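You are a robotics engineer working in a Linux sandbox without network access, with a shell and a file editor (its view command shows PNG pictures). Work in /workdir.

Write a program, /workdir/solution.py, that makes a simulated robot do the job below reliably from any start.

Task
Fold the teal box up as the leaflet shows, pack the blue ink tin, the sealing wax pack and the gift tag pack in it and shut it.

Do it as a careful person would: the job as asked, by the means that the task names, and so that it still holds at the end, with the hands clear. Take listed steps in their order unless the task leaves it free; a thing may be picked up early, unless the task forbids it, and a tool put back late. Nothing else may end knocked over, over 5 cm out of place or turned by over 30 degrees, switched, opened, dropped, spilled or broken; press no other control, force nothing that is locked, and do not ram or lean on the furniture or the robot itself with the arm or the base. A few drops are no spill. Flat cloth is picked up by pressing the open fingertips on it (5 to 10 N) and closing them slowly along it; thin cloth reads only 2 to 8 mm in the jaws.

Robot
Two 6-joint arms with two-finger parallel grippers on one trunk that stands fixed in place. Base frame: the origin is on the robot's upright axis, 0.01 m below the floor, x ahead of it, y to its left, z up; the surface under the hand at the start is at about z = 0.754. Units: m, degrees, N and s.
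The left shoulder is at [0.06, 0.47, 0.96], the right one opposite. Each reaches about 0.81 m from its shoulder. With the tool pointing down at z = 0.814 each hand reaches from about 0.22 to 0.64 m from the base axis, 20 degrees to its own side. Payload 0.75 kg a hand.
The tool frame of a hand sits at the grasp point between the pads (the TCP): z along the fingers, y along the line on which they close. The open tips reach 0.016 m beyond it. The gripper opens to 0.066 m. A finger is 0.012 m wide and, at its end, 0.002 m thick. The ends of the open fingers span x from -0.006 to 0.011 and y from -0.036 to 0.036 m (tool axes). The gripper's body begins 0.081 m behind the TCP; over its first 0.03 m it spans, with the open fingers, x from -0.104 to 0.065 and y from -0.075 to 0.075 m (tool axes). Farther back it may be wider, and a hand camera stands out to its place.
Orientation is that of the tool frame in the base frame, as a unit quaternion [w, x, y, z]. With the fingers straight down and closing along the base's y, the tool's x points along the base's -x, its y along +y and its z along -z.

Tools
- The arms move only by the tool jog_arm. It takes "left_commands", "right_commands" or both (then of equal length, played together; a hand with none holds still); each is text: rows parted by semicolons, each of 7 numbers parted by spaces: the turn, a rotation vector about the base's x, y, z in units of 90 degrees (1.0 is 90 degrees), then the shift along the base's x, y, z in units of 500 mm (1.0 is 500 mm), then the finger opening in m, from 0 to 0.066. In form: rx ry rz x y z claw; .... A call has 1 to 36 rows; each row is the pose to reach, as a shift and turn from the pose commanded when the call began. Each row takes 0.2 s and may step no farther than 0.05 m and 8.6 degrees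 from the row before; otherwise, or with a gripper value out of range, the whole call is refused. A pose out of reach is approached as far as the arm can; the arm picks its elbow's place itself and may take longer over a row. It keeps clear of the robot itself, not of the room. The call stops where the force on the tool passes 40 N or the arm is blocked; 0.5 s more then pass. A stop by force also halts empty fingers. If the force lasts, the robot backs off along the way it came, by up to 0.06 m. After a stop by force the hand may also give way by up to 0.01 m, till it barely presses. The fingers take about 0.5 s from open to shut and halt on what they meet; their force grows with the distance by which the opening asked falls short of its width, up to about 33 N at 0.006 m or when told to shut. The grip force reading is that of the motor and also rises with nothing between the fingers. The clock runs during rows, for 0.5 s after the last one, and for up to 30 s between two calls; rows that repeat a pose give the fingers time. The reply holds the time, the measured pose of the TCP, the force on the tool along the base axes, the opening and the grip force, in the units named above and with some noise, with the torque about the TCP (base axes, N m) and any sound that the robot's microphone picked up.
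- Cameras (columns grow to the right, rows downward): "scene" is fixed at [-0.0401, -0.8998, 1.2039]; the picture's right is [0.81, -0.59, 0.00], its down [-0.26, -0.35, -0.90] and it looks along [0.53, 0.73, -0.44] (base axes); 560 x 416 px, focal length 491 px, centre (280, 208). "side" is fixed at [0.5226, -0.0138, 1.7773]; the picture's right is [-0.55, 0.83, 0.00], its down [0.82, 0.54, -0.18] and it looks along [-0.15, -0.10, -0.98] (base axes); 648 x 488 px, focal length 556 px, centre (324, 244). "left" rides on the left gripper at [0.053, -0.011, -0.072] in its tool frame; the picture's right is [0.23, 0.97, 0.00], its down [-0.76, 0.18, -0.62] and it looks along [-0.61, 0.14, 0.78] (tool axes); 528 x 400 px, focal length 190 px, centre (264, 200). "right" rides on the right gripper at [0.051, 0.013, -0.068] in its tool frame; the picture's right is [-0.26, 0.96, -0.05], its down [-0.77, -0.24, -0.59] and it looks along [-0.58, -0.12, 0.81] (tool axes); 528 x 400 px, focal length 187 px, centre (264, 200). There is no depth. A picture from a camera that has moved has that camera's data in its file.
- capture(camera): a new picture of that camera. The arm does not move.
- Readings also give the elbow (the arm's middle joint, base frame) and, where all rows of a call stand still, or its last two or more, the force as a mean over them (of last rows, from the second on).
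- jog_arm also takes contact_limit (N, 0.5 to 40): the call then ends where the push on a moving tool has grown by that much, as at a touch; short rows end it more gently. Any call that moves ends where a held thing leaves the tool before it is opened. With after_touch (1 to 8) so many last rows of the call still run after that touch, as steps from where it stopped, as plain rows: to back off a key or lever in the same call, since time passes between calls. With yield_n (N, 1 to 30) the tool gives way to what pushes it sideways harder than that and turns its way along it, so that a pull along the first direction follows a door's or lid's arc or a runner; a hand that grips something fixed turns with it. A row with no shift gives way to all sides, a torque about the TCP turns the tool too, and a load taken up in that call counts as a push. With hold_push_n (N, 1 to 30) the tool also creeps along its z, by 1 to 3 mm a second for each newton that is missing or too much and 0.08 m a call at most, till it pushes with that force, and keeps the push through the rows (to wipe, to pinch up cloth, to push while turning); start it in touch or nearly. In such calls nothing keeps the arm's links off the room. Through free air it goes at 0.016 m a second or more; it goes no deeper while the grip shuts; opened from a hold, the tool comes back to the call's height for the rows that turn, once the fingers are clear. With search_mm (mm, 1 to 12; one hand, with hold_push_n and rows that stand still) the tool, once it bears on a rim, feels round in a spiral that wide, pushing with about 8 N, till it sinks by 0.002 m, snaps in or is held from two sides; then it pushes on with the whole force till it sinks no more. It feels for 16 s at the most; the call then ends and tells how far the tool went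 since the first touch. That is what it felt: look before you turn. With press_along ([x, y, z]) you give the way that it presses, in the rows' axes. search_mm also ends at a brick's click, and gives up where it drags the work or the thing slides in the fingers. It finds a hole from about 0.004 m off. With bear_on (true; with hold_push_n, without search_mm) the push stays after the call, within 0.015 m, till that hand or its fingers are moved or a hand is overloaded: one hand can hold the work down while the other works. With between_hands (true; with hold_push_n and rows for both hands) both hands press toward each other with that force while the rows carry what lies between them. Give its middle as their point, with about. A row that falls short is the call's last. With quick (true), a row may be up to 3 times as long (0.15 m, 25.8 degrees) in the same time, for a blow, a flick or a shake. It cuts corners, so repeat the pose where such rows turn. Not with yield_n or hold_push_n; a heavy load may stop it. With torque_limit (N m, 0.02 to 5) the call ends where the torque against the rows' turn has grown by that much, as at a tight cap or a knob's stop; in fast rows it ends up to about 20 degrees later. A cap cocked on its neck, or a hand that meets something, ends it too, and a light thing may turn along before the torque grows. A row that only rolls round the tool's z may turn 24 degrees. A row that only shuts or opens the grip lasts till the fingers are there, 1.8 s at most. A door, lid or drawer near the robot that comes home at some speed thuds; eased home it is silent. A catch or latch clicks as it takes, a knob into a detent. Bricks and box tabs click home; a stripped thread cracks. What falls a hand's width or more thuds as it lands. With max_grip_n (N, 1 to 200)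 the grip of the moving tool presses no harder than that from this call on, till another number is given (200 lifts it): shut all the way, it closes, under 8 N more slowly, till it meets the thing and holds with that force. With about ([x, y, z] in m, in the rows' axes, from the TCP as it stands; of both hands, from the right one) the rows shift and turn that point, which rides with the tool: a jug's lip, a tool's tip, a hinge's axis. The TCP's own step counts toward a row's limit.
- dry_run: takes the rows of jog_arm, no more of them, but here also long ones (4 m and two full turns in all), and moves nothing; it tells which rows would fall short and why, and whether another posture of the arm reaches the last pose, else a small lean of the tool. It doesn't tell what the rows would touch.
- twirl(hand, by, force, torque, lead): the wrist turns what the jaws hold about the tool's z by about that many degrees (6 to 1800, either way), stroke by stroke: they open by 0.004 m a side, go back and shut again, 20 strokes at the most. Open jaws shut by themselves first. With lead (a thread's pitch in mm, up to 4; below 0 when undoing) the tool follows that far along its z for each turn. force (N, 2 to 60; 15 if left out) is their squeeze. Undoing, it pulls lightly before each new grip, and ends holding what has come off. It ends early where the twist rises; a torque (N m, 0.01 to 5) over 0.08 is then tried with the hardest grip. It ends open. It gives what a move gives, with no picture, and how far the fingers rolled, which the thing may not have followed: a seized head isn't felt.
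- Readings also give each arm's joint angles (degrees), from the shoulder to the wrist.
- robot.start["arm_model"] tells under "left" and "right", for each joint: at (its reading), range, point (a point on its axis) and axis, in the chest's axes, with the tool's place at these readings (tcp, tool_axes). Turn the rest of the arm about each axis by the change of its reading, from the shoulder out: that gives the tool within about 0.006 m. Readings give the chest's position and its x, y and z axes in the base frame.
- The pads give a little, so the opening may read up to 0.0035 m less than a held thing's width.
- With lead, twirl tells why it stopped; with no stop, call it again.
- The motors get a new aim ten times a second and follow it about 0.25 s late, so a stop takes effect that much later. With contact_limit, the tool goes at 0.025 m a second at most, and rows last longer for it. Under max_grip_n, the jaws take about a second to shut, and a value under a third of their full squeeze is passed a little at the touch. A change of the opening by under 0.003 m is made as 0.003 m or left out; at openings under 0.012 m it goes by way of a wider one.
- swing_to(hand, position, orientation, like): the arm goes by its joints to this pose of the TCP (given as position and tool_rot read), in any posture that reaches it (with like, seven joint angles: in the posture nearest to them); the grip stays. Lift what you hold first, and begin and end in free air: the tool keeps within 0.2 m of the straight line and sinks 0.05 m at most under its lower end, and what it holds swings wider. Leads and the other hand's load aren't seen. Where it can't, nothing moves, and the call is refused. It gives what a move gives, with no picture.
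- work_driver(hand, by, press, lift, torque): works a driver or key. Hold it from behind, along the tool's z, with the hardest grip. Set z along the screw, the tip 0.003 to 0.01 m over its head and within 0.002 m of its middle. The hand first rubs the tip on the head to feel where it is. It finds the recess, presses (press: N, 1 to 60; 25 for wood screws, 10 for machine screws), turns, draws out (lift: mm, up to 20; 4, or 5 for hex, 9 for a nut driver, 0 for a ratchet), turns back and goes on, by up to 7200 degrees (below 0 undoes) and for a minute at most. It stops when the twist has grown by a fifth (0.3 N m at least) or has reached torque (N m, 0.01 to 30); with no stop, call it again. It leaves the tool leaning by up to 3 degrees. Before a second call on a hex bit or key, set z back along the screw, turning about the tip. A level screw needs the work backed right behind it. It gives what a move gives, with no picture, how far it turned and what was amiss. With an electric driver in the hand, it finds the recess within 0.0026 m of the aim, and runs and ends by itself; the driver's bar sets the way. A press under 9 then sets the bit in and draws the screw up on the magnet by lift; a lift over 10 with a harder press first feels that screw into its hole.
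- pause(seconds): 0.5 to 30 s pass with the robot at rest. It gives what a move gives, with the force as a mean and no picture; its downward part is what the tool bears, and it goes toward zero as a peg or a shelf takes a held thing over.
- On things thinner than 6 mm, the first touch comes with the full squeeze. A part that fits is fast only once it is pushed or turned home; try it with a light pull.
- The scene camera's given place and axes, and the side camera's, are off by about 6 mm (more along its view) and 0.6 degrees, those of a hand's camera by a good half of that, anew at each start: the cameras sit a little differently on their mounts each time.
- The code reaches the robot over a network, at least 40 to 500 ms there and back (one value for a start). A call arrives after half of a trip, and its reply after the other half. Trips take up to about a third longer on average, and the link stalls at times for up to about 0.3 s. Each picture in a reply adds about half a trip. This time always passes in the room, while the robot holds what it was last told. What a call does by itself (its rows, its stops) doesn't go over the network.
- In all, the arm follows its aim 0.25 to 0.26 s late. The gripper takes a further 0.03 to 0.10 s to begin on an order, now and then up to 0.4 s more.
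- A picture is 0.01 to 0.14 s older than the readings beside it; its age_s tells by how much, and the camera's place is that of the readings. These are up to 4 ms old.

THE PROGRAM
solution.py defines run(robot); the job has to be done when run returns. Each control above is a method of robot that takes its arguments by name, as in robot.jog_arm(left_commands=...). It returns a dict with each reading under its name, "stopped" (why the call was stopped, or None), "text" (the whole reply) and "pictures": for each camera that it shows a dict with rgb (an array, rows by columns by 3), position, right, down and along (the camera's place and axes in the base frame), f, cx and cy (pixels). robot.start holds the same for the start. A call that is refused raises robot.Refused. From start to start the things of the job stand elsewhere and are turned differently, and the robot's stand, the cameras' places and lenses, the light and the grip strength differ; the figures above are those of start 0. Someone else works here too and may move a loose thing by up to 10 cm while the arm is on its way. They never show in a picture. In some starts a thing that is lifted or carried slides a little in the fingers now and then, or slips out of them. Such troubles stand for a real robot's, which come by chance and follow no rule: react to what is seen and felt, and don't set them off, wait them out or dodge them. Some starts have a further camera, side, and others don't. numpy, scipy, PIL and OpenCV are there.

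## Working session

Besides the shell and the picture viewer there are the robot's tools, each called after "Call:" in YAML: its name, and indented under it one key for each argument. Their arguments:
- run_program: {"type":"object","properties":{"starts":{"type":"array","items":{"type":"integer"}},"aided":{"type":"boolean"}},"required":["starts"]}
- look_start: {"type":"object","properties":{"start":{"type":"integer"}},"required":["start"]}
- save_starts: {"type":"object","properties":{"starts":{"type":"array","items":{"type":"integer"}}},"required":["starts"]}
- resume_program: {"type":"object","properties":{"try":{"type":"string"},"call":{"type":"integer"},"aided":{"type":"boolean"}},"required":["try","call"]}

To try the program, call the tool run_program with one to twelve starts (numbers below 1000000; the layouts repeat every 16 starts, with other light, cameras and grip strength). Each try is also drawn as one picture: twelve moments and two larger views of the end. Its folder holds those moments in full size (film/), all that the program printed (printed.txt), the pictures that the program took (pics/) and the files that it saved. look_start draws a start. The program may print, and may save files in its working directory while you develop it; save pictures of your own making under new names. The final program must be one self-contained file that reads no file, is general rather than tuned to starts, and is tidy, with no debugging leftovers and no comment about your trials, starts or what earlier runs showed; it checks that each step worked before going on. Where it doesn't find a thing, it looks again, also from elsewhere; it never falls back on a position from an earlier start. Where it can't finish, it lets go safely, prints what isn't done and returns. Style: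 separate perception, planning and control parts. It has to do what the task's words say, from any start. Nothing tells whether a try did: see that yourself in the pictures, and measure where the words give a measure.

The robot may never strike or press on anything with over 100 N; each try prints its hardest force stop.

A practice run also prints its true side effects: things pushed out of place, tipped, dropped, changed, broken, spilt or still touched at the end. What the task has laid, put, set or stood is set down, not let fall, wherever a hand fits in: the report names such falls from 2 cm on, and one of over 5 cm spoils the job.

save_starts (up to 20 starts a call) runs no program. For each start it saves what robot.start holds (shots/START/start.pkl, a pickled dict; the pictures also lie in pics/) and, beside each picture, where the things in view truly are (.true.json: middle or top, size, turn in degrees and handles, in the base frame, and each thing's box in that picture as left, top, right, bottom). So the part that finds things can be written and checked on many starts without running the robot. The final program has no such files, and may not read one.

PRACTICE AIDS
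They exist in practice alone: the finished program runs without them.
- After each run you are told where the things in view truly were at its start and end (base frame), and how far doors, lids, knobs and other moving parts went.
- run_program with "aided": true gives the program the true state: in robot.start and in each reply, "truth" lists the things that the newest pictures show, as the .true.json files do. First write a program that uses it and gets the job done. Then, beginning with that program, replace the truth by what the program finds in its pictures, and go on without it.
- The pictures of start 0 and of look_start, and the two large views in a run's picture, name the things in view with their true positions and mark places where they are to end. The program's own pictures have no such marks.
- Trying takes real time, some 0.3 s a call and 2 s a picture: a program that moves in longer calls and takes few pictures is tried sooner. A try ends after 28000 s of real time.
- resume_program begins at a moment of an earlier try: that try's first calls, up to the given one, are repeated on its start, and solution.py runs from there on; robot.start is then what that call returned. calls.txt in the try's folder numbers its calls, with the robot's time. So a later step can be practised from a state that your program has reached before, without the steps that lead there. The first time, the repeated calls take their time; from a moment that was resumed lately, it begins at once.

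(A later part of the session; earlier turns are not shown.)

```bash
cd /workdir && cat src/f_strokes.py
```

```text
# ======================================================================================
# Planning: the strokes that fold the box (millimetres)
# ======================================================================================

SIDES = {"far": 1, "near": -1}


def stance(box, place, yaw, lean=0.0, width=0.0, press=0.0, sideways=0.0):
    """Fingertips at a place in the box frame. The hand leans to the front, and to the far side."""
    axes = turn(EX, -lean) @ turn(EY, sideways) @ turn(EZ, yaw) @ DOWN
    return Mark(box.frame @ pose(axes, vec(*place) * MM), width * MM, press)


def on_panel(box, name, x, y, z=CARD / 2):
    """Where a point of the flat blank now is, in the box frame."""
    return apply(inverse(box.frame) @ box.place[name], vec(x, y, z) * MM) / MM


class Hold:
    """A hand's way in to holding the card, and the same way out."""

    def __init__(self, arm, *marks):
        self.mark = marks[-1]
        self.approach, self.take = Travel(arm, marks[0]), Move(arm, *marks[1:], speed=BRISK)
        self.release = Move(arm, *marks[-2::-1], speed=BRISK)
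        self.begin, self.end = [self.approach, self.take], [self.release, Travel(arm)]


def pin(box, arm, x, y, yaw, lean, width=50, press=20):
    """Both fingertips bear down on flat card."""
    down = stance(box, (x, y, CARD + 5 * abs(np.sin(np.radians(lean)))), yaw, lean, width)
    return Hold(arm, down.raised(0.07), down.raised(0.004), down, down.pressed(press))


def wall_grip(box, arm, side, y, yaw, lean=0):
    """The fingers hold a side wall by its faces."""
    around = stance(box, on_panel(box, side + " side", 126 * SIDES[side], y), yaw, lean, 30)
    return Hold(arm, around.raised(0.045), around, around.opened(0))


def slides(box, hands, displacement):
    """Ways to move the box over the table: by a raised side wall, else under the fingertips."""
    moved, tops = box.moved(displacement @ box.frame), cv2.dilate(Grid.tops(box), disc(2))

    def carried(cost, hold, arm, *how):
        here, there = hold(box, arm, *how), hold(moved, arm, *how)
        way = [here.mark.toward(there.mark, k / 6) for k in range(1, 7)]
        return Plan([*here.begin, Move(arm, *way), there.release], cost, headroom(here.mark, tops))

    for arm, yaw, lean in product(hands.arms, (90, -90), (0, 30)):
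        posture = yaw, lean * arm.side
        for side in SIDES:
            if box.angles[side + " side"] > 70:
                yield carried(1e-4 * lean, wall_grip, arm, side, -45 * box.on_back, *posture)
        if box.angles["front wall"] < 45:
            for x in (0, 35):
                yield carried(0.022 + 1e-4 * (lean + x), pin, arm, x, -30, *posture, 66, 8)


class Fold:
    """One hand's strokes at a crease whose parent panel lies on the table.

    The inner fingertip pins the parent, `inset` from the crease. The hand tilts inward about it,
    and the outer finger carries the panel round. The card springs back by about half, so each
    stroke starts with the inner fingertip farther in and goes farther round.
    """

    PRESS = 20.0
    MAX_TILT = 48.0

    def __init__(self, box, name, arm, along, flipped):
        self.frame = box.crease(name) @ shift(along * MM * EY)
        self.depth, self.angle, self.arm = PANELS[name].depth, box.angles[name], arm
        self.roll = turn(EZ, 180 * flipped)

    def mark(self, inset, tilt, width, press=PRESS, lift=0.0, squeeze=0.0):
        axes = turn(EY, -tilt) @ turn(EZ, 90) @ DOWN
        height = CARD / 2 + lift + 2 * np.sin(np.radians(max(tilt, 0)))
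        middle = vec(-inset, 0, height) - axes[:, 1] * width / 2
        return Mark(self.frame @ pose(axes @ self.roll, middle * MM), (width - squeeze) * MM, press)

    def outer_face(self, inset, angle, radius):
        """A point of the panel's outer face, as seen from the inner fingertip."""
        return polar(radius, angle) + polar(CARD / 2, angle - 90) + vec(inset, -CARD / 2)

    def span(self, inset):
        return self.outer_face(inset, self.angle, self.depth)[0]

    def carry_edge(self, inset, last, tilt=0.0):
        """(tilt, width) pairs that keep the panel's edge on one spot of the outer finger."""
        spot = self.outer_face(inset, self.angle, self.depth) @ polar(1, tilt + 90)
        for angle in np.linspace(self.angle, last, int((last - self.angle) / 7) + 2):
            edge = self.outer_face(inset, angle, self.depth)
            tilt = bearing(edge) - np.degrees(np.arcsin(min(1, spot / np.linalg.norm(edge))))
            tilt = min(tilt, self.MAX_TILT)
            yield tilt, edge @ polar(1, tilt) - 0.09 * edge @ polar(1, tilt + 90)

    def carry_face(self, inset, last):
        """(tilt, width) pairs that keep the outer fingertip on one spot of the panel's face."""
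        for angle in np.linspace(85, last, 8):
            spot = self.outer_face(inset, angle, min(0.63 * self.depth, 0.78 * inset)) - vec(0, 1)
            yield bearing(spot), np.linalg.norm(spot)

    def stroke(self, last):
        if self.angle < 20:
            return self.pinch()
        if self.angle < 55:
            return self.by_edge(min(last, 120, self.angle + 75))
        return self.by_face(last)

    def pinch(self):
        """The flat panel is lifted by friction: its cut edge is squeezed while the hand tilts."""
        inset = min(14, 63 - self.depth)
        span = self.span(inset)
        tilt = -np.degrees(2.9 / span)
        arc = list(self.carry_edge(inset, self.angle + 52, tilt))
        up = [self.mark(inset, t, w - min(t / 8, 4), 25 - t / 5, squeeze=9) for t, w in arc[2:]]
        back = [up[-1], self.mark(inset, arc[-1][0], arc[-1][1] + 6),
                self.mark(inset, arc[-1][0] - 20, 66)]
        return [*self.enter(inset, tilt, min(66, span + 5)),
                Move(self.arm, self.mark(inset, tilt, span, squeeze=8),
                     self.mark(inset, tilt + 4, span, 26, squeeze=8), speed=(0.004, 0.55), grip=6),
                Move(self.arm, self.mark(inset, tilt + 6, span, 26, squeeze=12),
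                     speed=SLOW, grip=14),
                Move(self.arm, *up, speed=(0.01, 4), grip=14), self.leave(inset, back)]

    def by_edge(self, last):
        inset = min(24, 63 - self.span(0))
        path = [self.mark(inset, *pair) for pair in self.carry_edge(inset, last)]
        return [*self.enter(inset, 0, min(66, self.span(inset) + 6)),
                Move(self.arm, *path, speed=BRISK), self.leave(inset, path[:3:-1])]

    def by_face(self, last):
        inset = min(self.depth - 4, 68 - self.span(0))
        path = [self.mark(inset, *pair)
                for pair in ((15, min(66, inset + 24)), *self.carry_face(inset, last))]
        return [*self.enter(inset, 0, 66), Move(self.arm, *path, speed=BRISK, hold=10),
                self.leave(inset, path[::-1])]

    def enter(self, inset, tilt, width):
        top = self.depth * np.sin(np.radians(min(self.angle, 90))) + 12
        first = min(inset, width - self.span(0) - 4)
        return [Travel(self.arm, self.mark(first, tilt, width, 0, top)),
                Move(self.arm, self.mark(first, tilt, width, 0, max(top - 20, 4)),
                     self.mark((first + inset) / 2, tilt, width, 0, 2),
                     self.mark(inset, tilt, width, 0), self.mark(inset, tilt, width))]

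    def leave(self, inset, back):
        """The hand eases off before it opens, or the inner finger would dig into the card."""
        upright = self.mark(inset, 0, 66, 0)
        return Move(self.arm, *[mark.pressed(5) for mark in (back[0], *back)], upright,
                    upright.raised(0.008), self.mark(15, 0, 66, 0, self.depth + 12), speed=BRISK)


def folds(box, hands, name, last):
    places = (0, 25, -25, 52, -52) if name.endswith("side") else (0, 22, -22)
    for arm, along, flipped in product(hands.arms, places, (0, 1)):
        fold = Fold(box.lying(on_back=True), name, arm, along, flipped)
        yield Plan(fold.stroke(last), 1e-4 * abs(along))


def ear_twists(box, hands, name):
    """One hand pins the blank; the other takes an ear by its faces and turns it far in."""
    side, end, _ = name.split()
    s, (e, last, hold) = SIDES[side], {"front": (1, 142, 15), "back": (-1, 155, 8)}[end]
    wall, first = side + " side", box.angles[name]
    places = {angle: on_panel(box.folded({name: angle, wall: 86}), name, 124 * s, 114 * e)
              for angle in np.linspace(first, last, 19)}
    for arm, yaw in product(hands.arms, (90, -90)):
        around = stance(box, on_panel(box, name, 124 * s, 114 * e), yaw + s * e * first, width=30)
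        grip = Hold(arm, around.raised(0.045), around, around.opened(0))
        arc = {angle: stance(box, place, yaw + s * e * angle) for angle, place in places.items()}
        back = [mark for angle, mark in arc.items() if angle > 88][::-1]
        free = back[-1].opened(0.025)
        helper = hands.other(arm)
        for x, pin_yaw, lean in product((0, -50 * s), (90, -90), (30, 42)):
            held = pin(box, helper, x, 172 * helper.side, pin_yaw, lean * helper.side)
            yield Plan([grip.approach, *held.begin, grip.take,
                        Move(arm, *arc.values(), speed=(0.01, 9), hold=hold),
                        Move(arm, *back, free, free.raised(0.045), speed=(0.012, 9)), *held.end],
                       4e-5 * abs(x) + 1e-4 * lean)


def rocks(box, hands):
    """The front panels are pinned and the rest is tipped up, which breaks the crease between."""
    hinge = box.frame @ shift(PANELS["front wall"].crease[:3, 3])
    for side, yaw, x, pin_yaw, lean in product(SIDES, (90, -90), (0, 30), (90, -90), (28, 42)):
        grip = wall_grip(box, hands.right, side, -25, yaw)
        held = pin(box, hands.left, -x * SIDES[side], 112, pin_yaw, lean, press=18)
        axes, place = grip.mark.tip[:3, :3], apply(inverse(hinge), grip.mark.tip[:3, 3])
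        arc = [Mark(pose(turn(hinge[:3, 0], -angle / 2) @ axes,
                         apply(hinge, turn(EX, -angle) @ place)), 0)
               for angle in np.linspace(0, 54, 7)]
        yield Plan([grip.approach, *held.begin, grip.take, Move(hands.right, *arc, hold=6),
                    Move(hands.right, *arc[:2:-1]), *held.end, Move(hands.right, *arc[2::-1]),
                    grip.release], 0.006 * (side == "far") + 1e-4 * (x + lean))


class FrontRoll:
    """The left hand raises the front wall, rolls its upper panels over and holds them together.

    The right hand pins the floor at first; then it bears on the wall's top to drive the tabs home.
    """

    HINGE = PANELS["front wall"].crease[1:3, 3] / MM
    LEAN = 43

    def __init__(self, box, hands, sideways):
        self.box, self.hands, self.sideways = box, hands, sideways
        self.creased = box.angles["wall top"] + box.angles["inner wall"] > 62

    def spot(self, wall, roll, along):
        """(y, z) on the inner wall's outer face, given the front wall's angle and the roll."""
        return (self.HINGE + polar(PANELS["front wall"].depth, wall)
                + polar(PANELS["wall top"].depth, wall + min(roll, 80))
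                + polar(along, wall + roll) + polar(CARD / 2, wall + roll - 90))

    def middle(self, place, lean, width):
        return stance(self.box, (-50, *place), 0, lean, width,
                      sideways=self.sideways * max(1 - lean / self.LEAN, 0))

    def inner_tip(self, place, lean, width):
        return self.middle(place + polar(width / 2, -lean), lean, width)

    def outer_tip(self, wall, lean, off=0):
        """The open hand, with the outer fingertip on the front wall's outer face."""
        place = self.HINGE + polar(38, wall) + polar(CARD / 2 + off, wall - 90)
        return self.middle(place - polar(33, -lean), lean, 66)

    def astride(self, wall, roll):
        """The inner fingertip near the inner wall's edge, the outer one outside the front wall."""
        inner, outward = self.spot(wall, roll, 42), polar(1, wall - 90)
        lean = np.clip(135 - 0.55 * (wall + roll), 4, self.LEAN)
        loose = max(0, 95 - roll)
        if self.creased:      # only the outer finger can raise the wall then
            lean, loose = min(lean, 78 - 0.7 * wall), 0
        across = ((self.HINGE - inner) @ outward + CARD / 2) / (polar(1, -lean) @ outward)
        return self.inner_tip(inner, lean, min(66, across + loose))

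    def rolled(self, roll):
        wall = np.interp(roll, (0, 50, 95, 128, 152), (94, 93, 87, 86, 88))
        return self.astride(wall, roll).pressed(4 * np.sin(np.radians(roll)))

    def lift(self, wall, roll):
        """The way in, till the front wall nearly stands."""
        if self.creased:
            lean = np.interp(wall, (52, 94), (55, self.LEAN))
            around = self.outer_tip(wall, lean, 12)
            return [Mark(around.tip @ shift(-0.03 * EZ)).raised(0.025), around,
                    *starmap(self.outer_tip, np.linspace((wall, lean), (94, self.LEAN), 6)),
                    self.astride(94, roll - 12)]
        walls = np.linspace(min(wall, 60), 68, 6)
        under = [self.spot(angle, roll, 47) - polar(21, 68) + (2, 0) for angle in walls]
        return [*[self.inner_tip(under[0] + away, 35, 4) for away in ((35, 55), (15, 3))],
                *[self.inner_tip(place, min(self.LEAN, 35 + (angle - wall) / 2), 4)
                  for angle, place in zip(walls, under)],
                self.inner_tip(self.spot(72, roll, 39), self.LEAN, 66)]

    def script(self, top_lean, top_sideways):
        (left, right), angles = self.hands.arms, self.box.angles
        roll = angles["wall top"] + angles["inner wall"]
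        held = pin(self.box, right, 0, -25, -90, -28, 10, 22)
        first, *lift = self.lift(angles["front wall"], roll)
        bend = map(self.rolled, np.linspace(roll, max(roll + 10, 100), 11))
        wide, low = self.middle((66, CARD), 4, 34), self.middle((78.2, 7), 3, 0)
        back, ahead = self.middle((79, 6), -2, 0), self.middle((80.5, 9), 10, 0)
        prise = [Wriggle(left, back.opened(0.01), back), Wriggle(left, ahead, speed=SLOW, hold=2)]
        work_in = [Encore(left, low.opened(0.013), ahead.opened(0.013), ahead, ahead),
                   Encore(left, back, speed=SLOW, hold=1),
                   *[Encore(left, low.pressed(8), grip=grip, hold=2) for grip in (9, 5)]]
        ready, over, top = (stance(self.box, (66, y, z), -90, top_lean, sideways=top_sideways)
                            for y, z in ((0, 90), (76, 80), (76, 58)))
        return [Travel(left, first), *held.begin, Move(left, *lift), Move(left, *bend),
                *[Move(left, self.rolled(angle - 7), self.rolled(angle))
                  for angle in (114, 128, 141, 152) if angle > roll + 10],
                Wriggle(left, wide, wide.pressed(12)), Move(left, wide.pressed(3)), *prise,
                Wriggle(left, ahead.opened(0.022), back.opened(0.022)), *prise, Wriggle(left, low),
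                held.release, Move(right, ready, over, speed=BRISK),
                Wriggle(right, top, top.pressed(25)), Encore(right, top.pressed(29)),
                *[Wriggle(left, low.pressed(8), grip=grip) for grip in (13, 9, 6)], *work_in * 2,
                Move(left, low.opened(0.025), speed=SLOW, hold=3),
                Move(right, top, over, ready, speed=BRISK),
                Move(left, low.opened(0.06), low.opened(0.06).raised(0.07), speed=BRISK)]


def front_rolls(box, hands):
    for left, back, right in product((0, -12, -24), (0, -18, -30), (8, 15, 22, 30)):
        yield Plan(FrontRoll(box, hands, left).script(back, right),
                   2e-4 * (right - left) - 7e-4 * back)


def rolls(box, hands, on_back):
    """The right hand takes the box by its front wall and rolls it about the back wall's crease.

    On the way onto its back it goes on till the back wall meets the ears, which folds that crease.
    """
    def mark(x, yaw, sideways, tilt, width=0, out=0, lead=0):
        """The wall has some play in the fingers, so they lead it when they bear on it."""
        tipped = box.lying(on_back=True).folded({"back wall": tilt})
        return stance(box, on_panel(tipped, "front wall", x, 107 + out, 5), yaw, -tilt - lead,
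                      width, lead / 2, sideways)

    for x, yaw, sideways in product((0, -50, 50), (0, 180), (0, -15, -30)):
        at, arm = partial(mark, x, yaw, sideways), hands.right
        grip = Hold(arm, at(box.tilt, 36, 50), at(box.tilt, 36), at(box.tilt))
        top, rest = (92, 44) if on_back else (box.tilt, 0)
        up = [at(tilt, lead=6) for tilt in np.linspace(box.tilt, top, 11)[1:]]
        down = [at(tilt) for tilt in np.linspace(top, rest, 6)[1:]]
        yield Plan([*grip.begin, *[Move(arm, *up, speed=BRISK, hold=12)] * on_back,
                    Move(arm, *down, at(rest, 36), at(rest, 36, 50))],
                   4e-5 * abs(x) - 1e-4 * sideways)


def backing(box, arm, *places):
    """Both fingertips side by side, pointing at the wall on this arm's side of the box."""
    return [stance(box, (0, y, z), -90, 45 * arm.side, 56) for y, z in places]


def lid_swings(box, right):
    """Ways for the right hand to push the lid over, each with its way on to behind the back wall.

    A lid with a crease is pushed low down, or it would fall on the ears before the wall stands.
    """
    def on_flap(wall, lid, off=2):
        place = on_panel(box.folded({"back wall": wall, "lid": lid}), "lid flap", 0, -301, -off)
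        return stance(box, place, -90, 0.3 * max(wall + lid - 90, 0) - 50, 56)

    def on_lid(yaw, wall, lid, off=0):
        place = on_panel(box.folded({"back wall": wall, "lid": lid}), "lid", 0, -185, -off)
        return stance(box, place - (0, *polar(30, 42)), yaw, -42, 60)

    wall, lid = box.angles["back wall"], box.angles["lid"]
    swing = [*np.linspace((wall, lid), (90, lid), 7), *np.linspace((91, lid), (91, 60), 7)]
    for push in [on_flap] if lid < 20 else [partial(on_lid, yaw) for yaw in (0, 180)]:
        over = [push(wall, lid, 45).raised(0.05), push(wall, lid, 30), *starmap(push, swing)]
        around = [push(91, 50), *backing(box, right, (-50, 135), (-115, 75), (-110, 42), (-83, 42))]
        yield over, around if push is on_flap else over[-1:]


def tucks(box, hands):
    """The right hand pushes the lid over, and the left one tucks its flap in; each backs the other.

    While the upper finger keeps the lid down, the lower one bends the flap and leads it in.
    """
    def on_flap(hand, slope, bend, radius, lean, width=50, away=0):
        """The lower fingertip at that radius from the flap's crease; slope is the lid's."""
        raised = box.folded(dict(zip(BACK, (90, 90 - slope, bend))))
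        lower = on_panel(raised, "lid flap", 0, -288.2 - radius, 0)[1:] + (away, 0)
        return hand((0, *(lower - polar(width / 2, -lean))), lean=lean, width=width)

    (left, right), back = hands.arms, -box.frame[:3, 1]
    before = Hold(left, *backing(box, left, (150, 85), (105, 44), (87, 44)))
    for (over, behind), yaw, sideways in product(lid_swings(box, right), (0, 180), (0, -15)):
        hand = partial(stance, box, yaw=yaw, sideways=sideways)
        lower, flush = partial(on_flap, hand), hand((0, 51, 56), width=55)
        bend = starmap(lower, np.linspace((27, 58, 30, 7), (23, 104, 30, 17), 6))
        clear = behind[-1].moved(shift(0.04 * back))
        yield Plan([Travel(right, over[0]), *before.begin, Move(right, *over[1:], speed=BRISK),
                    before.release, Travel(left, lower(36, 45, 26, 60, 35, away=60)),
                    Move(left, *[lower(slope, 50, 26, 60, 35) for slope in (36, 31, 27)]),
                    Move(right, *behind, speed=BRISK),
                    Move(left, lower(27, 50, 26, 10), lower(27, 50, 26, 4, away=10)),
                    Thread(left, *bend, lower(21, 104, 29, 18), lower(11.5, 102, 26, 23),
                           nudge=0.004 * back),
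                    Move(left, flush, flush.pressed(6), hold=3),
                    Move(left, flush, flush.raised(0.05), speed=BRISK),
                    Move(right, clear, clear.raised(0.07), speed=BRISK), Travel(left)],
                   -6e-4 * sideways)


def lid_presses(box, hands):
    """One fingertip presses the lid down until the other one lands on the front wall."""
    for arm, yaw, sideways in product(hands.arms, (0, 180), (0, -20)):
        flush = stance(box, (0, 62, 56), yaw, 0, 31, sideways=sideways)
        yield Plan([Travel(arm, flush.raised(0.06)), Move(arm, flush, flush.pressed(9), hold=12),
                    Move(arm, flush, flush.raised(0.06))], 2e-4 * abs(sideways))
```

```bash
cd /workdir && cat src/c_control.py src/e_plan.py src/g_packing.py
```

```text
# ======================================================================================
# Control
# ======================================================================================

FAST, BRISK, WORK, SLOW = (0.04, 8), (0.012, 7), (0.008, 4), (0.004, 2.5)     # m, degrees a row
GENTLE = 9                                                                    # N, to grip a pack


class Unfinished(Exception):
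    """A step of the job could not be done."""


class Stopped(Exception):
    """A move was cut short; the hand now rests where it had got to."""


class Slipped(Stopped):
    """The hand has lost its load."""


class Mark:
    """A waypoint: pose of the fingertips, opening, and the force that they bear down with."""

    def __init__(self, tip, width=OPEN, press=0.0):
        self.tip, self.width, self.press = tip, width, press

    def toward(self, other, s):
        return Mark(between(self.tip, other.tip, s), self.width + s * (other.width - self.width),
                    self.press + s * (other.press - self.press))

    def moved(self, t):
        return Mark(t @ self.tip, self.width, self.press)

    def raised(self, height):
        return Mark(shift(height * EZ) @ self.tip, self.width)

    def opened(self, width):
        return Mark(self.tip, width, self.press)

    def pressed(self, press):
        return Mark(self.tip, self.width, press)


class Move:
    """A line of a script: one hand passes these waypoints, then holds still for some seconds."""

    def __init__(self, arm, *marks, speed=WORK, hold=0, grip=200):
        self.arm, self.marks, self.speed, self.hold, self.grip = arm, marks, speed, hold, grip


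class Travel(Move):
    """A move by any way through free air; with no waypoint, to the hand's parking place."""


class Release(Move):
    """A move in which the hand lets go of its load."""


class Wriggle(Move):
    """A short move that works card into place; if it meets too much force, the next one follows."""


class Encore(Wriggle):
    """One that is left out once the tabs have clicked."""


class Thread(Move):
    """A move against a spring whose last step goes down behind an edge.

    Where that step is blocked it is tried again, each time farther on by the nudge.
    """

    def __init__(self, arm, *marks, nudge):
        super().__init__(arm, *marks)
        self.nudge = nudge


class Arm:
    """What is known of one arm: its calibration, its readings and its last command.

    All poses that come in or go out are true poses of the fingertips' middle.
    """

    SAG = vec(0, 0, 0.85, 0, 0, 0)                           # degrees per metre of lever
    STIFFNESS = np.radians([175, 245, 250, 60, 100, 20])     # N m per degree

    def __init__(self, name, start):
        self.name = name
        self.kin = Kinematics(start["arm_model"][name])
        self.side = np.sign(self.kin.shoulder[1])
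        self.calibration = np.zeros(11)    # joint offsets, shift and tilt of the base
        self.sense = np.zeros(6)           # which way each joint last moved, -1 to 1
        self.load = None                   # the pack in the hand, in the frame of the fingertips
        self.read(start)
        self.command = self.tool
        self.goal, self.goal_q = Mark(self.tip), self.q

    def read(self, reply):
        w, x, y, z = reply[self.name + "_tool_rot"]
        self.tool = pose(Rotation.from_quat([x, y, z, w]).as_matrix(),
                         reply[self.name + "_position"])
        self.q = self.kin.inverse(self.tool)
        self.opening = reply[self.name + "_width"]
        self.force = np.array(reply[self.name + "_contact_force"])

    def levers(self, q, point=vec(0, 0, -0.1)):
        """The lever about each joint of a weight at that point of the hand."""
        tool, points, axes = self.kin.chain(q)
        arm = apply(tool, point)[..., None, :] - points
        return axes[..., 1] * arm[..., 0] - axes[..., 0] * arm[..., 1]

    def base(self):
        r = rot(np.append(self.calibration[9:11], 0))
        return pose(r, self.kin.shoulder - r @ self.kin.shoulder + self.calibration[6:9])

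    def true_tool(self, q):
        return self.base() @ self.kin.forward(q + self.calibration[:6] + self.SAG * self.levers(q))

    def ideal_tool(self, tip):
        return inverse(self.base()) @ tip @ inverse(TIP)

    def joints_for(self, tip):
        """The motor angles that put the fingertips there."""
        q = self.kin.inverse(self.ideal_tool(tip))
        return q - self.calibration[:6] - self.SAG * self.levers(q)

    @property
    def tip(self):
        return self.true_tool(self.q) @ TIP

    def lag(self, q):
        """Where the soft joints rest against their aim: (mean, half width of the dead band)."""
        g = self.levers(q)
        shoulder, elbow = 4.95 * g[1] - 2.05 * g[2] - g[4], 2.0 * g[2] - 0.5 * g[4]
        return (vec(0, 0.05 + 0.61 * shoulder, elbow, 5 * g[3], 4 * g[4], 0),
                vec(0.28, 0.05 + 0.39 * shoulder, 0.15 + 0.65 * elbow, 0.15, 0.12, 0.35))

    def loaded_joints(self, mark):
        """The motor angles for a waypoint, with the joints wound up to give its force."""
        q = self.joints_for(mark.tip)
        return q + mark.press * self.levers(q, TIP[:3, 3]) / self.STIFFNESS

    def aim(self, mark):
        """The pose to command so that the fingertips come to rest at the waypoint."""
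        q = self.loaded_joints(mark)
        self.sense = np.clip(self.sense + (q - self.goal_q) / 0.08, -1, 1)
        self.goal, self.goal_q = mark, q
        mean, friction = self.lag(q)
        sense = self.sense.copy()
        sense[1] = np.interp(mark.press, (12, 22), (sense[1], 1))    # it keeps up a hard press
        return self.kin.forward(q - mean + sense * friction)


class Hands:
    """Moves the arms along paths of fingertip poses."""

    MAX_ROWS = 36

    def __init__(self, robot):
        self.robot = robot
        self.arms = self.left, self.right = Arm("left", robot.start), Arm("right", robot.start)
        self.clicked = False

    def other(self, arm):
        return self.right if arm is self.left else self.left

    def take(self, reply):
        for arm in self.arms:
            arm.read(reply)
        self.clicked |= bool(re.search("heard:.*click", reply["text"]))
        return reply

    def run(self, move):
        if isinstance(move, Encore) and self.clicked:
            return
        if isinstance(move, Release):
            self.follow(move.arm, move.marks, SLOW)
            move.arm.load = None
        elif isinstance(move, Thread):
            self.thread(move.arm, move.marks, move.nudge)
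        elif isinstance(move, Wriggle):
            self.wriggle(move)
        else:
            self.follow(move.arm, move.marks, move.speed, move.grip)
        if move.hold:
            self.take(self.robot.pause(seconds=move.hold))

    def wriggle(self, move):
        backer = self.other(move.arm)
        hold = backer.goal
        try:
            self.follow(move.arm, move.marks, move.speed, move.grip)
        except Stopped:
            self.follow(backer, [hold], WORK)

    def thread(self, arm, marks, nudge):
        """What the joints of both arms give sideways at one waypoint is added to the next."""
        (*way, top, bottom), given = marks, np.zeros(3)
        backer, rest = self.other(arm), self.other(arm).tip
        for k in range(4):
            for mark in [mark.moved(shift(k * nudge)) for mark in (*way, top, top)]:
                self.follow(arm, [mark.moved(shift(given))], WORK)
                lacking = (mark.tip - arm.tip + backer.tip - rest)[:2, 3]
                given[:2] = (given[:2] + 0.8 * lacking).clip(-0.025, 0.025)
            self.follow(arm, [bottom.moved(shift(k * nudge + given))], WORK)
            if arm.tip[2, 3] < bottom.tip[2, 3] + 0.005:
                return
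            way = []
        raise Stopped("the way down is blocked")

    def settle(self, arm):
        """Take the present pose as the aim, so that the hand no longer bears on anything."""
        arm.goal_q, arm.sense = arm.q, np.zeros(6)
        self.set_command(arm, arm.aim(Mark(arm.tip, arm.goal.width).raised(0.003)))

    def set_command(self, arm, command):
        """Go by the joints; afterwards the commanded pose is known exactly."""
        x, y, z, w = Rotation.from_matrix(command[:3, :3]).as_quat().tolist()
        readings = arm.kin.inverse(command) * np.where((1, 0, 0, 1, 0, 1), -arm.side, 1)
        arm.command = command
        with suppress(self.robot.Refused):
            for _ in range(3):
                if not self.take(self.robot.swing_to(
                        hand=arm.name, position=command[:3, 3].tolist(), orientation=[w, x, y, z],
                        like=np.insert(readings, 2, 0).tolist()))["stopped"]:
                    return

    def follow(self, arm, marks, speed, grip=200):
        rows, grip = self.rows(arm, marks, speed), GENTLE if arm.load else grip
        while rows:
            rows = self.subdivided(arm.command, rows)
            batch = rows[:self.MAX_ROWS]
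            text = "; ".join(self.written(arm.command, row) for row in batch)
            reply = self.take(self.robot.jog_arm(max_grip_n=grip, **{arm.name + "_commands": text}))
            stop = re.search(r"stopped in row (\d+)", reply["text"])
            done = int(stop.group(1)) if stop else len(batch)
            last, rows = rows[done - 1], rows[done:]
            arm.command = last.tip
            trouble = reply["stopped"] or ("out of reach" in reply["text"]) * "out of reach"
            if arm.load and arm.opening < 0.01:
                trouble = "the pack has left the tool"
            short = max(map(float, re.findall(r"short by ([\d.]+) m", reply["text"])), default=1)
            card_slid_off = "left the tool" in trouble and not arm.load
            if card_slid_off or (short < 0.005 and not reply["stopped"]):
                for each in (arm, self.other(arm)):
                    self.set_command(each, each.command)
            elif trouble:
                arm.goal = arm.goal.opened(last.width)
                for each in (arm, self.other(arm)):
                    self.settle(each)
                if "left the tool" in trouble:
                    arm.load = None
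                    raise Slipped(trouble)
                raise Stopped(trouble)

    @staticmethod
    def rows(arm, marks, speed):
        """The tool poses and openings to command."""
        rows = []
        for mark in marks:
            last = arm.goal
            distance, angle = gap(last.tip, mark.tip)
            distance = max(distance, abs(last.width - mark.width) / 1.5,
                           abs(last.press - mark.press) * MM)
            count = int(max(distance / speed[0], angle / speed[1])) + 1
            steps = [last.toward(mark, (k + 1) / count) for k in range(count)]
            rows += [Mark(arm.aim(step), step.width) for step in steps]
        return rows

    @staticmethod
    def subdivided(command, rows):
        """The same rows, with more between those that step too far."""
        more = []
        for last, row in zip([Mark(command, rows[0].width)] + rows, rows):
            distance, angle = gap(last.tip, row.tip)
            count = int(max(distance / 0.049, angle / 8.5)) + 1
            more += [last.toward(row, (k + 1) / count) for k in range(count)]
        return more

    @staticmethod
    def written(command, row):
        turned = rotvec(row.tip[:3, :3] @ command[:3, :3].T) / (np.pi / 2)
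        shifted = (row.tip[:3, 3] - command[:3, 3]) / 0.5
        return " ".join("%.6f" % v for v in (*turned, *shifted, np.clip(row.width, 0, OPEN)))


# ======================================================================================
# Planning: where the hands can go, and where the box has to be for that
# ======================================================================================

DOWN = np.diag([-1.0, 1, -1])      # fingers down, closing along y
REACH = 0.598                      # from the shoulder to the wrist
TRUNK = vec(0.182, 0.836)          # a hand stays ahead of this x or above this z
STRAIGHT_WRIST = 9                 # degrees; with less bend the wrist can't follow a path
AMPLE = 0.025                      # more leeway than this is no better


def wrist_offset(arm, tip):
    return apply(arm.ideal_tool(tip), -arm.kin.HAND * EZ) - arm.kin.shoulder


def leeway(arm, mark, room, low_things=True):
    """How far (m) a waypoint is from the arm's limits, the robot's trunk and the room's things."""
    q, points = arm.loaded_joints(mark), HAND_CORNERS.at(mark)
    told = HAND_CORNERS.at(Mark(arm.kin.forward(q) @ TIP, mark.width))
    clear = [(told[..., ::2] - TRUNK).max(-1),
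             (points[..., ::2] - TRUNK).max(-1) + 0.015,
             np.linalg.norm((points - arm.kin.shoulder)[..., :2], axis=-1) - 0.12,
             room.clearance(points, low_things),
             np.where(points[..., 2] < room.z + 0.01, room.to_edge[Grid.cells(points)], 1)]
    return np.min([np.min(clear, (0, -1)),
                   REACH - np.linalg.norm(wrist_offset(arm, mark.tip), axis=-1),
                   0.004 * (np.minimum(q - arm.kin.low, arm.kin.high - q).min(-1) - 2),
                   0.002 * (q[..., 4] - STRAIGHT_WRIST)], 0)


def headroom(mark, tops):
    """How far the hand's body is above what stands under it."""
    body = apply(mark.tip @ inverse(TIP), HAND_BODY.points)
    return (body[:, 2] - tops[Grid.cells(body)]).min()


def worth(leeway):
    return np.interp(leeway, (-1, 0, 0.01, AMPLE), (-5, 0, 0.01, 0.016))


class Plan:
    """One way to do a step: its script, and what speaks against it (as metres of leeway).

    The limit is that part of its leeway that doesn't depend on where the box lies.
    """

    def __init__(self, script, cost=0.0, limit=AMPLE):
        first = script[0]
        roll = first.arm.joints_for(first.marks[0].tip)[5] - first.arm.q[5]
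        self.script, self.arm, self.cost = script, first.arm, cost + 1e-5 * abs(roll)
        self.limit = min(limit, self.between_hands() - 0.012)

    def between_hands(self):
        least, near = 1.0, {}
        for move in self.script:
            near.pop(move.arm, None)
            for other, mark in product(near.values(), move.marks):
                least = min(least, cdist(HAND_EDGES.at(other), HAND_EDGES.at(mark)).min())
            if move.marks:
                near[move.arm] = move.marks[-1]
        return least

    def tightest(self, room, displacement):
        """The least leeway with the box displaced so, and the arm and waypoint that have it."""
        found = []
        for arm in {move.arm for move in self.script}:
            marks = [mark for move in self.script if move.arm is arm for mark in move.marks]
            values = leeway(arm, stacked(marks).moved(displacement), room)
            found.append((values.min(), arm, marks[values.argmin()]))
        return min(found, key=lambda entry: entry[0])


def stacked(marks):
    return Mark(np.array([mark.tip for mark in marks]), np.array([mark.width for mark in marks]),
                np.array([[mark.press] for mark in marks]))


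STAY = np.eye(4)[None], vec(AMPLE), vec(0)


def displacements(box, room):
    """Where the box could be slid to: the transforms, its leeway there, and their cost."""
    x, y, yaw = np.mgrid[0.25:0.5:0.005, -0.38:0.08:0.02, -20:31:5].reshape(3, -1)
    moves = np.vstack([STAY[0], level_pose(x, y, room.z, yaw) @ inverse(box.frame)])
    spread_out = box.folded({"back wall": 0}) if box.on_back else box
    outline = spread_out.points[:len(box.points) // 2:4]
    points = apply(moves, outline)
    corners = apply(moves @ box.frame, np.c_[PANELS["floor"].outline, np.zeros(4)] * MM)
    clear = room.clearance(points).min(1)
    halfway = room.clearance((points + outline) / 2).min(1) - min(0, clear[0])
    on_table = room.to_edge[Grid.cells(corners)].min(1) - 0.015
    limit = np.min([on_table, 2 * clear - 0.006, np.where(halfway < 0, halfway, 1),
                    points[..., 0].min(1) - 0.15,
                    room.to_edge[Grid.cells(points)].min(1) + 0.06], 0)
    cost = 0.008 + 0.03 * np.linalg.norm(points - outline, axis=-1).mean(1)
    limit[0], cost[0] = min(on_table[0], max(2 * clear[0] + 0.008, -0.005)), 0
    possible = (limit > 0) & (box.ajar > 45) | (cost == 0)
    return moves[possible], limit[possible], cost[possible]


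def choose(plans, room, options=STAY):
    """The best pair of a plan and a displacement of the box, and its leeway.

    Each pair has an upper bound on its leeway. The most promising one is checked in full; if it
    falls short, its tightest waypoint lowers that plan's bounds for all displacements.
    """
    moves, limit, cost = options
    bound = np.tile(np.minimum(limit, AMPLE), (len(plans), 1))
    cost = np.add.outer([plan.cost - worth(plan.limit) for plan in plans], cost)
    while True:
        p, m = np.unravel_index((worth(bound) - cost).argmax(), bound.shape)
        least, arm, mark = plans[p].tightest(room, moves[m])
        if least > bound[p, m] - 1e-6:
            return plans[p], moves[m], min(bound[p, m], plans[p].limit)
        bound[p] = np.minimum(bound[p], leeway(arm, mark.moved(moves), room))
        bound[p, m] = least


def within_reach(arm, tip):
    """The pose, drawn toward the shoulder if it is too far."""
    wrist = wrist_offset(arm, tip)
    excess = np.hypot(*wrist[:2]) - np.sqrt(max((REACH - 0.002) ** 2 - wrist[2] ** 2, 0))
    return shift(-max(excess, 0) * unit(wrist * (1, 1, 0))) @ tip


def route(arm, goal, tops):
    """Waypoints to a goal: straight by the joints, but lifted over what stands in the way."""
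    load = arm.load.points if arm.load else np.zeros((0, 3))
    first, last = arm.joints_for(arm.goal.tip), arm.joints_for(goal.tip)
    count = int(np.max(np.abs(last - first) / (15, 15, 20, 30, 30, 30))) + 1
    tips = arm.true_tool(np.linspace(first, last, 6 * count + 1)) @ TIP
    points = np.concatenate([HAND_EDGES.at(Mark(tips)), apply(tips, load)], 1)
    lacks = (cv2.dilate(tops, disc(4))[Grid.cells(points)] + 0.01 - points[..., 2]).max(1)
    lifts = np.array([lacks[max(6 * k - 5, 0):6 * k + 6].max() for k in range(count + 1)])
    lifts = np.minimum(np.maximum.accumulate(lifts), np.maximum.accumulate(lifts[::-1])[::-1])
    marks = [Mark(within_reach(arm, shift(max(lift, 0) * EZ) @ tip), goal.width)
             for lift, tip in zip(lifts, tips[::6])]
    return [marks[0].opened(arm.goal.width)] * int(lifts[0] > 0) + marks[1:] + [goal]


def leaning(arm, target, lean):
    """The turn that leans a hand at this place toward its shoulder."""
    return turn(unit(np.cross(EZ, arm.kin.shoulder - target)), lean)


def gaze(axes, target, height):
    """The pose with these axes whose camera, that much higher, has the target in clear view."""
    ray = axes @ vec(-0.25, 0, 1)
    return pose(axes, target + ray * height / ray[2]) @ shift(vec(-0.052, 0, 0.07)) @ TIP


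def survey_poses(arm, frame):
    """Views of the blank and its surroundings in very different postures of the arm."""
    # target (mm in the box frame), roll, lean, lean to the side, height of the camera
    table = {"right": [(0, 0, 50, 0, 0, 300), (110, -80, 50, 15, -15, 300),
                       (70, -400, 10, 10, 0, 320), (0, -200, -50, 0, 0, 200),
                       (60, -240, -140, 0, 0, 180), (80, 40, -80, 0, 15, 180),
                       (-50, 60, 0, -15, 0, 180), (0, -20, 140, 35, 0, 200),
                       (-50, -230, 120, 0, 10, 180), (70, -110, 80, 25, -25, 190)],
             "left": [(0, 100, 70, 15, 0, 300), (120, 230, 50, 15, -15, 300),
                      (40, 380, 30, 5, 0, 340), (0, 150, -25, 0, 0, 240),
                      (0, 110, -25, 35, 0, 180), (-50, 130, -110, 10, 0, 190),
                      (40, 90, -110, 35, 10, 190), (0, 140, 150, 15, 0, 200),
                      (-40, 150, 65, 0, 15, 180), (50, 80, 65, 35, -15, 180)]}
    for x, y, roll, lean, sideways, height in table[arm.name]:
        target = apply(frame, vec(x, y, 0) * MM)
        axes = (turn(EZ, bearing(target - arm.kin.shoulder)) @ turn(EY, -lean)
                @ turn(EX, arm.side * sideways) @ turn(EZ, arm.side * roll) @ DOWN)
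        tip = within_reach(arm, gaze(axes, target, height * MM))
        tip[0, 3] = max(tip[0, 3], 0.25)
        yield Mark(tip)


def viewpoints(arms, room, tops, frame, height, spread):
    """An arm, and two poses that show it a frame's origin from either side along its x."""
    target, best = frame[:3, 3], []
    for arm, lean, roll in product(arms, range(0, 41, 8), (90, -90, 55, -55, 125, -125)):
        axes = leaning(arm, target, lean) @ turn(EZ, bearing(frame[:3, 0]) + roll) @ DOWN
        tips = [gaze(axes, target + s * spread * frame[:3, 0], height) for s in (1, -1)]
        tips.sort(key=lambda tip: gap(tip, arm.goal.tip)[0])
        both = Mark(np.array(tips))
        points = HAND_EDGES.at(both)
        above = (points[..., 2] - tops[Grid.cells(points)]).min() - 0.01
        merit = (min(0.01, leeway(arm, both, room).min(), above) - 1e-4 * lean
                 - 1e-5 * abs(arm.joints_for(tips[0])[5] - arm.q[5]) - 0.001 * (abs(roll) != 90))
        best.append((merit, arm, [Mark(within_reach(arm, tip)) for tip in tips]))
    return max(best, key=lambda entry: entry[0])[1:]


# ======================================================================================
# Planning: packing
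# ======================================================================================

def setting_down(arm, over, free):
    return [Travel(arm, over.opened(0)), Move(arm, free.opened(0)), Release(arm, free),
            Move(arm, over.opened(free.width), speed=BRISK)]


class Packing(Plan):
    """One way to take a pack by its long sides and to set it down in its place in the box.

    The hand leans along the pack, and across it so that the fingertip on the pack's +y side is
    `rise` higher. That brings a far pack into reach, or keeps a finger above the tray's rim.
    """

    OVER_RIM = 0.011

    def __init__(self, box, tops, room, pack, arm, flip, lean, rise, way_round):
        self.arm, self.flip, self.lean, self.width = arm, flip, lean, pack.size[1]
        self.across, self.pack = np.degrees(np.arcsin(rise / self.width)), pack
        kind = PACKS[pack.name]
        self.slot = kind.slot @ pose(turn(EX, -kind.heel) @ turn(EZ, way_round),
                                     (polar(self.width, kind.heel)[1] + abs(rise)) / 2 * EZ)
        grasp, script = self.grasp(pack), self.placing(box)
        limit = headroom(grasp[1], tops)
        cost = 1e-4 * abs(lean) + abs(rise) + 0.005 * (arm.side < 0)
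        if in_box(box, pack):
            script.append(Move(arm, *grasp))
        else:
            limit = min(limit, *leeway(arm, stacked(grasp), room, low_things=False))
            cost += 0.035 * self.rim_risk(room, rise)
        super().__init__(script, cost, limit)

    def rim_risk(self, room, rise):
        """How likely a finger is to take the tray's rim along with the pack, from 0 to 1."""
        low = [side for side in (1, -1) if side * rise < self.OVER_RIM]
        places = apply(self.pack.frame, np.outer(low, EY) * self.width / 2)
        return np.interp(np.abs(room.to_tray[Grid.cells(places)]).min(), (0.018, 0.03), (1, 0))

    def around(self, frame, lean, slack, across=0.0):
        axes = turn(EX, across) @ turn(EY, lean) @ turn(EZ, self.flip) @ DOWN
        return Mark(frame @ pose(axes, 7 * MM * EZ), min(OPEN, self.width + slack))

    def grasp(self, pack):
        """The open hand over the pack, and round it."""
        around = self.around(pack.frame, self.lean, 0.015, self.across)
        return Mark(within_reach(self.arm, around.raised(0.05).tip)), around

    def placing(self, box, slid=0.0, gripped=0.0):
        """slid is how far the pack sits off the fingers' middle, gripped how wide they feel it."""
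        frame = box.frame @ self.slot @ shift(vec(-slid, 0, -MM))
        free = self.around(frame, np.clip(self.lean, -24, 24), max(gripped - self.width, 0) + 0.008)
        return setting_down(self.arm, free.raised(0.068), free)


def packings(box, hands, room, pack, seen_with):
    """seen_with is the box as it stood when the pack was seen; a pack in it has gone along."""
    if in_box(seen_with, pack):
        pack = pack.moved(box.frame @ inverse(seen_with.frame) @ pack.frame)
    leans, rises = (0, 12, -12, 24, -24, 36, -36), vec(0, 0.5, -0.5, 1, -1) * Packing.OVER_RIM
    tops = cv2.dilate(Grid.tops(box), disc(2))
    for how in product(hands.arms, (0, 180), leans, rises, (0, 180)):
        yield Packing(box, tops, room, pack, *how)


def in_box(box, pack):
    return (np.abs(inverse(box.frame) @ pack.frame)[:2, 3] < (0.094, 0.08)).all()


def in_place(box, pack):
    low, high = PACKS[pack.name].bay
    points = apply(inverse(box.frame), pack.points)
    return ((low < points) & (points < high)).all()
```

```bash
cd /workdir && ./py ov.py 2 084_107:763,767 && cat ov.py && cat exp/dev.py | head -120
```

```text
"""ov.py COLS RUN:call,call ... overlays (red = result, yellow = truth)"""
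from lib import *
ims=[]
for a in sys.argv[2:]:
    run,ns=a.split(':')
    for n,views,prior,unsure,res,true in looks(run.replace('_','_start'),[int(x) for x in ns.split(',')]):
        ims+=[overlay(v,res,true) for v in views[:2]]
sheet(ims,int(sys.argv[1]))


# ---- development harness (not part of the final program)
import pickle, os, time, glob, traceback
np.set_printoptions(precision=1,suppress=True,linewidth=200)
import builtins
def print(*a,**k):
    with open('log.txt','a') as f: builtins.print(*a,file=f,**k)
class Rec:
    def __init__(self, robot):
        self._r=robot; self.start=robot.start; self.Refused=robot.Refused; self.n=self.bad=0; self.truth={}
        self._f=open('log.pkl','wb'); self._dump('start',{},robot.start); self.last=robot.start
    def _dump(self,name,kw,r):
        self.now={t['name'].replace('teal box ','').replace('left','far').replace('right','near').replace('lid wing','wing'):t for t in r.get('truth') or []}; self.truth.update(self.now)
        q=dict(r); q['pictures']={k:{a:b for a,b in v.items() if a!='rgb' or name=='start'} for k,v in r.get('pictures',{}).items()}
        pickle.dump((self.n,name,kw,q,None),self._f); self._f.flush()
    def note(self,kind,data): pickle.dump((self.n,kind,{},{},data),self._f); self._f.flush()
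    def __getattr__(self,name):
        f=getattr(self._r,name)
        def g(**kw):
            self.n+=1
            try: r=f(**kw)
            except self.Refused as e: print(self.n,'REFUSED',name,str(e)[:200]); raise
            self._dump(name,kw,r); self.last=r; self.bad+='out of reach' in r['text']
            if self.bad==6: self.bad+=1; raise RuntimeError('too many out of reach')
            for l in r['text'].split('\n'):
                if any(k in l for k in ('stopped','out of reach','heard')): print('   !',self.n,l.replace('approached as far as the arm can','').split(';')[0].split('(the readings')[0][:150],flush=True)
            return r
        return g
REF={'teal box':('centre',0,0),'back wall':('pivot',0,-81.6),'front wall':('pivot',0,81.6),'far side':('pivot',94,0),'near side':('pivot',-94,0),'inside':('top',0,-1.8)}
def short(n): return ''.join(w[0] for w in n.split()).upper() if ' ' in n and 'wing' not in n else n[0]+'wing' if 'wing' in n else n
def true_frame(T,z):
    if T.get('teal box',{}).get('tilt',0)>12 or J.box.on_back:
        R2={'back wall':(0,-81.6),'lid':(0,-135.2),'lid flap':(0,-288.2)}
        pts=[(complex(*r)/1000,complex(*T[n]['pivot'][:2])) for n,r in R2.items() if n in T]+[(-.2117j,complex(*T[n]['centre'][:2])) for n in ['lid'] if n in T]
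        if len(pts)<2: return None
        a,b=np.array(pts).T; ang=np.angle(np.sum((b-b.mean())*np.conj(a-a.mean()))); o=b.mean()-a.mean()*np.exp(1j*ang); return pose(rot(EZ*ang),[o.real,o.imag,z])
    pts=[(complex(*r[1:])/1000,complex(*T[n][r[0]][:2])) for n,r in REF.items() if n in T]
    if len(pts)<2: return None
    a,b=np.array(pts).T
    ang=np.angle(np.sum((b-b.mean())*np.conj(a-a.mean()))+(0.004*np.exp(1j*np.radians(T['teal box']['yaw']+180)) if 'teal box' in T else 0)); o=b.mean()-a.mean()*np.exp(1j*ang)
    return pose(rot(EZ*ang),[o.real,o.imag,z])
_track=track; _choose=choose; J=None; VERBOSE=set(); SNAP=set(); STOP_AFTER=None
def track(views,box,unsure,**kw):
    new,met=_track(views,box,unsure,**kw); r=J.robot; r.note('track',(len(views),box.frame,box.angles,unsure,new.frame,new.angles,met,box.on_back,new.on_back))
    B=true_frame(r.now,box.frame[2,3]); d=inverse(box.frame)@new.frame; s=('  %d met' if len(views)>1 else '  %d glimpse')%r.n+' %.2f moved %.0f %.0f %.0f'%(met,*(d[:2,3]*1000),bearing(d[:2,0]))
    if B is not None: e=inverse(B)@new.frame; s+=' err %.0f %.0f %.1f'%(*(e[:2,3]*1000),bearing(e[:2,0]))
    for n,a in new.angles.items():
        t=r.truth.get(n,{}).get('now',np.nan)
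        if n in unsure[0] or (abs(a-t)>7 and n in r.now): s+=' %s %.0f/%.0f'%(short(n),a,t)
    print(s+' BACK'*new.on_back,flush=True); return new,met
_calibrate=calibrate
def calibrate(*a):
    box,met=_calibrate(*a); print('survey met',(met*100).astype(int)); return box,met
_measure=measure_pack
def measure_pack(views,rough,**kw):
    new,met=_measure(views,rough,**kw); r=J.robot; r.note('measure',(len(views),rough.name,rough.frame,rough.size,new.frame,new.size,met)); d=inverse(rough.frame)@new.frame; t=r.now.get(rough.name)
    s='  %d pack met %.2f moved %.0f %.0f %.0f size %s'%(r.n,met,*(d[:2,3]*1000),bearing(d[:2,0]),(new.size*1000).round())
    if t: s+=' err %s %.0f'%((-apply(inverse(new.frame),np.array(t['centre']))*1000+new.size[2]*500*EZ).round(),(bearing(new.frame[:2,0])-t.get('yaw',0)+90)%180-90)+(' tilt %s'%t['tilt'] if t.get('tilt') else '')
    d=inverse(J.box.frame@PACKS[rough.name].slot)@new.frame
    if np.abs(d[:3,3]).max()<.03: s+=' slot %.0f %.0f %.0f'%(*(d[:2,3]*1000),(bearing(d[:2,0])+90)%180-90)
    print(s,flush=True); return new,met
def choose(plans,room,options=STAY):
    p,m,l=_choose(plans,room,options); F=m@J.box.frame
    print(' [%s%d %.0f%s]'%(p.arm.name[0],plans.index(p),l*1000,'' if np.allclose(m,np.eye(4)) else ' -> %.0f %.0f %.0f'%(*(F[:2,3]*1000),bearing(F[:2,0]))),end=''); return p,m,l
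_run=Hands.run; shown={}
def say(label,arm=None):
    r=J.robot; s=''
    for n,t in r.now.items():
        if 'now' in t and abs(shown.get(n,0)-t['now'])>1.2: shown[n]=t['now']; s+=' %s=%.0f'%(short(n),t['now'])
    B=true_frame(r.now,J.box.frame[2,3])
    if B is not None: d=inverse(J.box.frame)@B; s+=' | box %.0f %.0f %.0f'%(*(d[:2,3]*1000),bearing(d[:2,0]))+(' tilt %s'%r.now['teal box']['tilt'] if r.now.get('teal box',{}).get('tilt') else '')
    if arm: R=J.box.frame[:3,:3].T; s+=' | %s e %.0f %.0f %.0f w%.0f g%.0f F %.0f %.0f %.0f'%(arm.name[0],*(R@(arm.tip-arm.goal.tip)[:3,3]*1000),arm.opening*1000,r.last.get(arm.name+'_grasp_force',0),*(R@arm.force))
    print('    ',r.n,label,s,flush=True)
def _vrun(self,move):
    _run(self,move)
    if any(v in J.label for v in SNAP): J.robot.capture(camera='scene')
    if any(v in J.label for v in VERBOSE): say('',move.arm)
Hands.run=_vrun
def plain(o,skip): return {k:((v.tip,v.width,v.press) if isinstance(v,Mark) else v) for k,v in o.__dict__.items() if k not in skip}
def key(r): return '%.1f_%.3f'%(r['t'],r['left_position'][0]+r['right_position'][1])
def checkpoint(k):
    r=J.hands.take(J.robot.pause(seconds=0.5))
    pickle.dump(dict(k=k,n=J.robot.n,arms=[plain(a,('kin',)) for a in J.hands.arms],eyes=[plain(e,('arm',)) for e in J.eyes.values()],box=(J.box.frame,J.box.angles,J.box.on_back),room={**J.room.__dict__,'first_seen':{n:(p.frame,p.size) for n,p in J.room.first_seen.items()}},
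        packs={n:p and (p.frame,p.size) for n,p in J.packs.items()}),open('state_%s.pkl'%key(r),'wb')); print('MARK call',J.robot.n,'t',r['t'],flush=True)
def run(robot):
    global J
    robot=Rec(robot); k=0
    if robot.start.get('t',0)>0:
        st=pickle.load(open(sorted(glob.glob('/workdir/runs/*/state_%s.pkl'%key(robot.start)))[-1],'rb')); k=st['k']; robot.n=st['n']
        z=pickle.load(open('/workdir/shots/0/start.pkl','rb')); robot.start={'arm_model':z['arm_model'],**robot.start,'pictures':z['pictures']}
        J=Job(robot)
        for a,d,e in zip(J.hands.arms,st['arms'],st['eyes']): a.__dict__.update(d); a.goal=Mark(*a.goal); J.eyes[a].__dict__.update(e)
        J.box=Box(*st['box']); J.room=Room.__new__(Room); J.room.__dict__.update(st['room']); J.packs={n:p and Pack(n,*p) for n,p in st['packs'].items()}
        J.room.first_seen={n:Pack(n,*p) for n,p in st['room']['first_seen'].items()}; J.room.note([p for p in J.packs.values() if p])
    else: J=Job(robot)
    try:
        for k,(J.label,step) in list(enumerate(J.steps()))[k:]:
            print('==',J.label,end=': '); step()
            if k==0: print('z %.4f'%J.room.z,[(n[:4],p and (p.frame[:2,3]*1000).round()) for n,p in J.packs.items()])
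            checkpoint(k+1)
            if STOP_AFTER and STOP_AFTER in J.label: break
    except Exception as e: print('\nFAILED',traceback.format_exc()[-700:] if not isinstance(e,Unfinished) else e)
    J.let_go(); builtins.print(J.label,'|',open('log.txt').read()[-120:])
```

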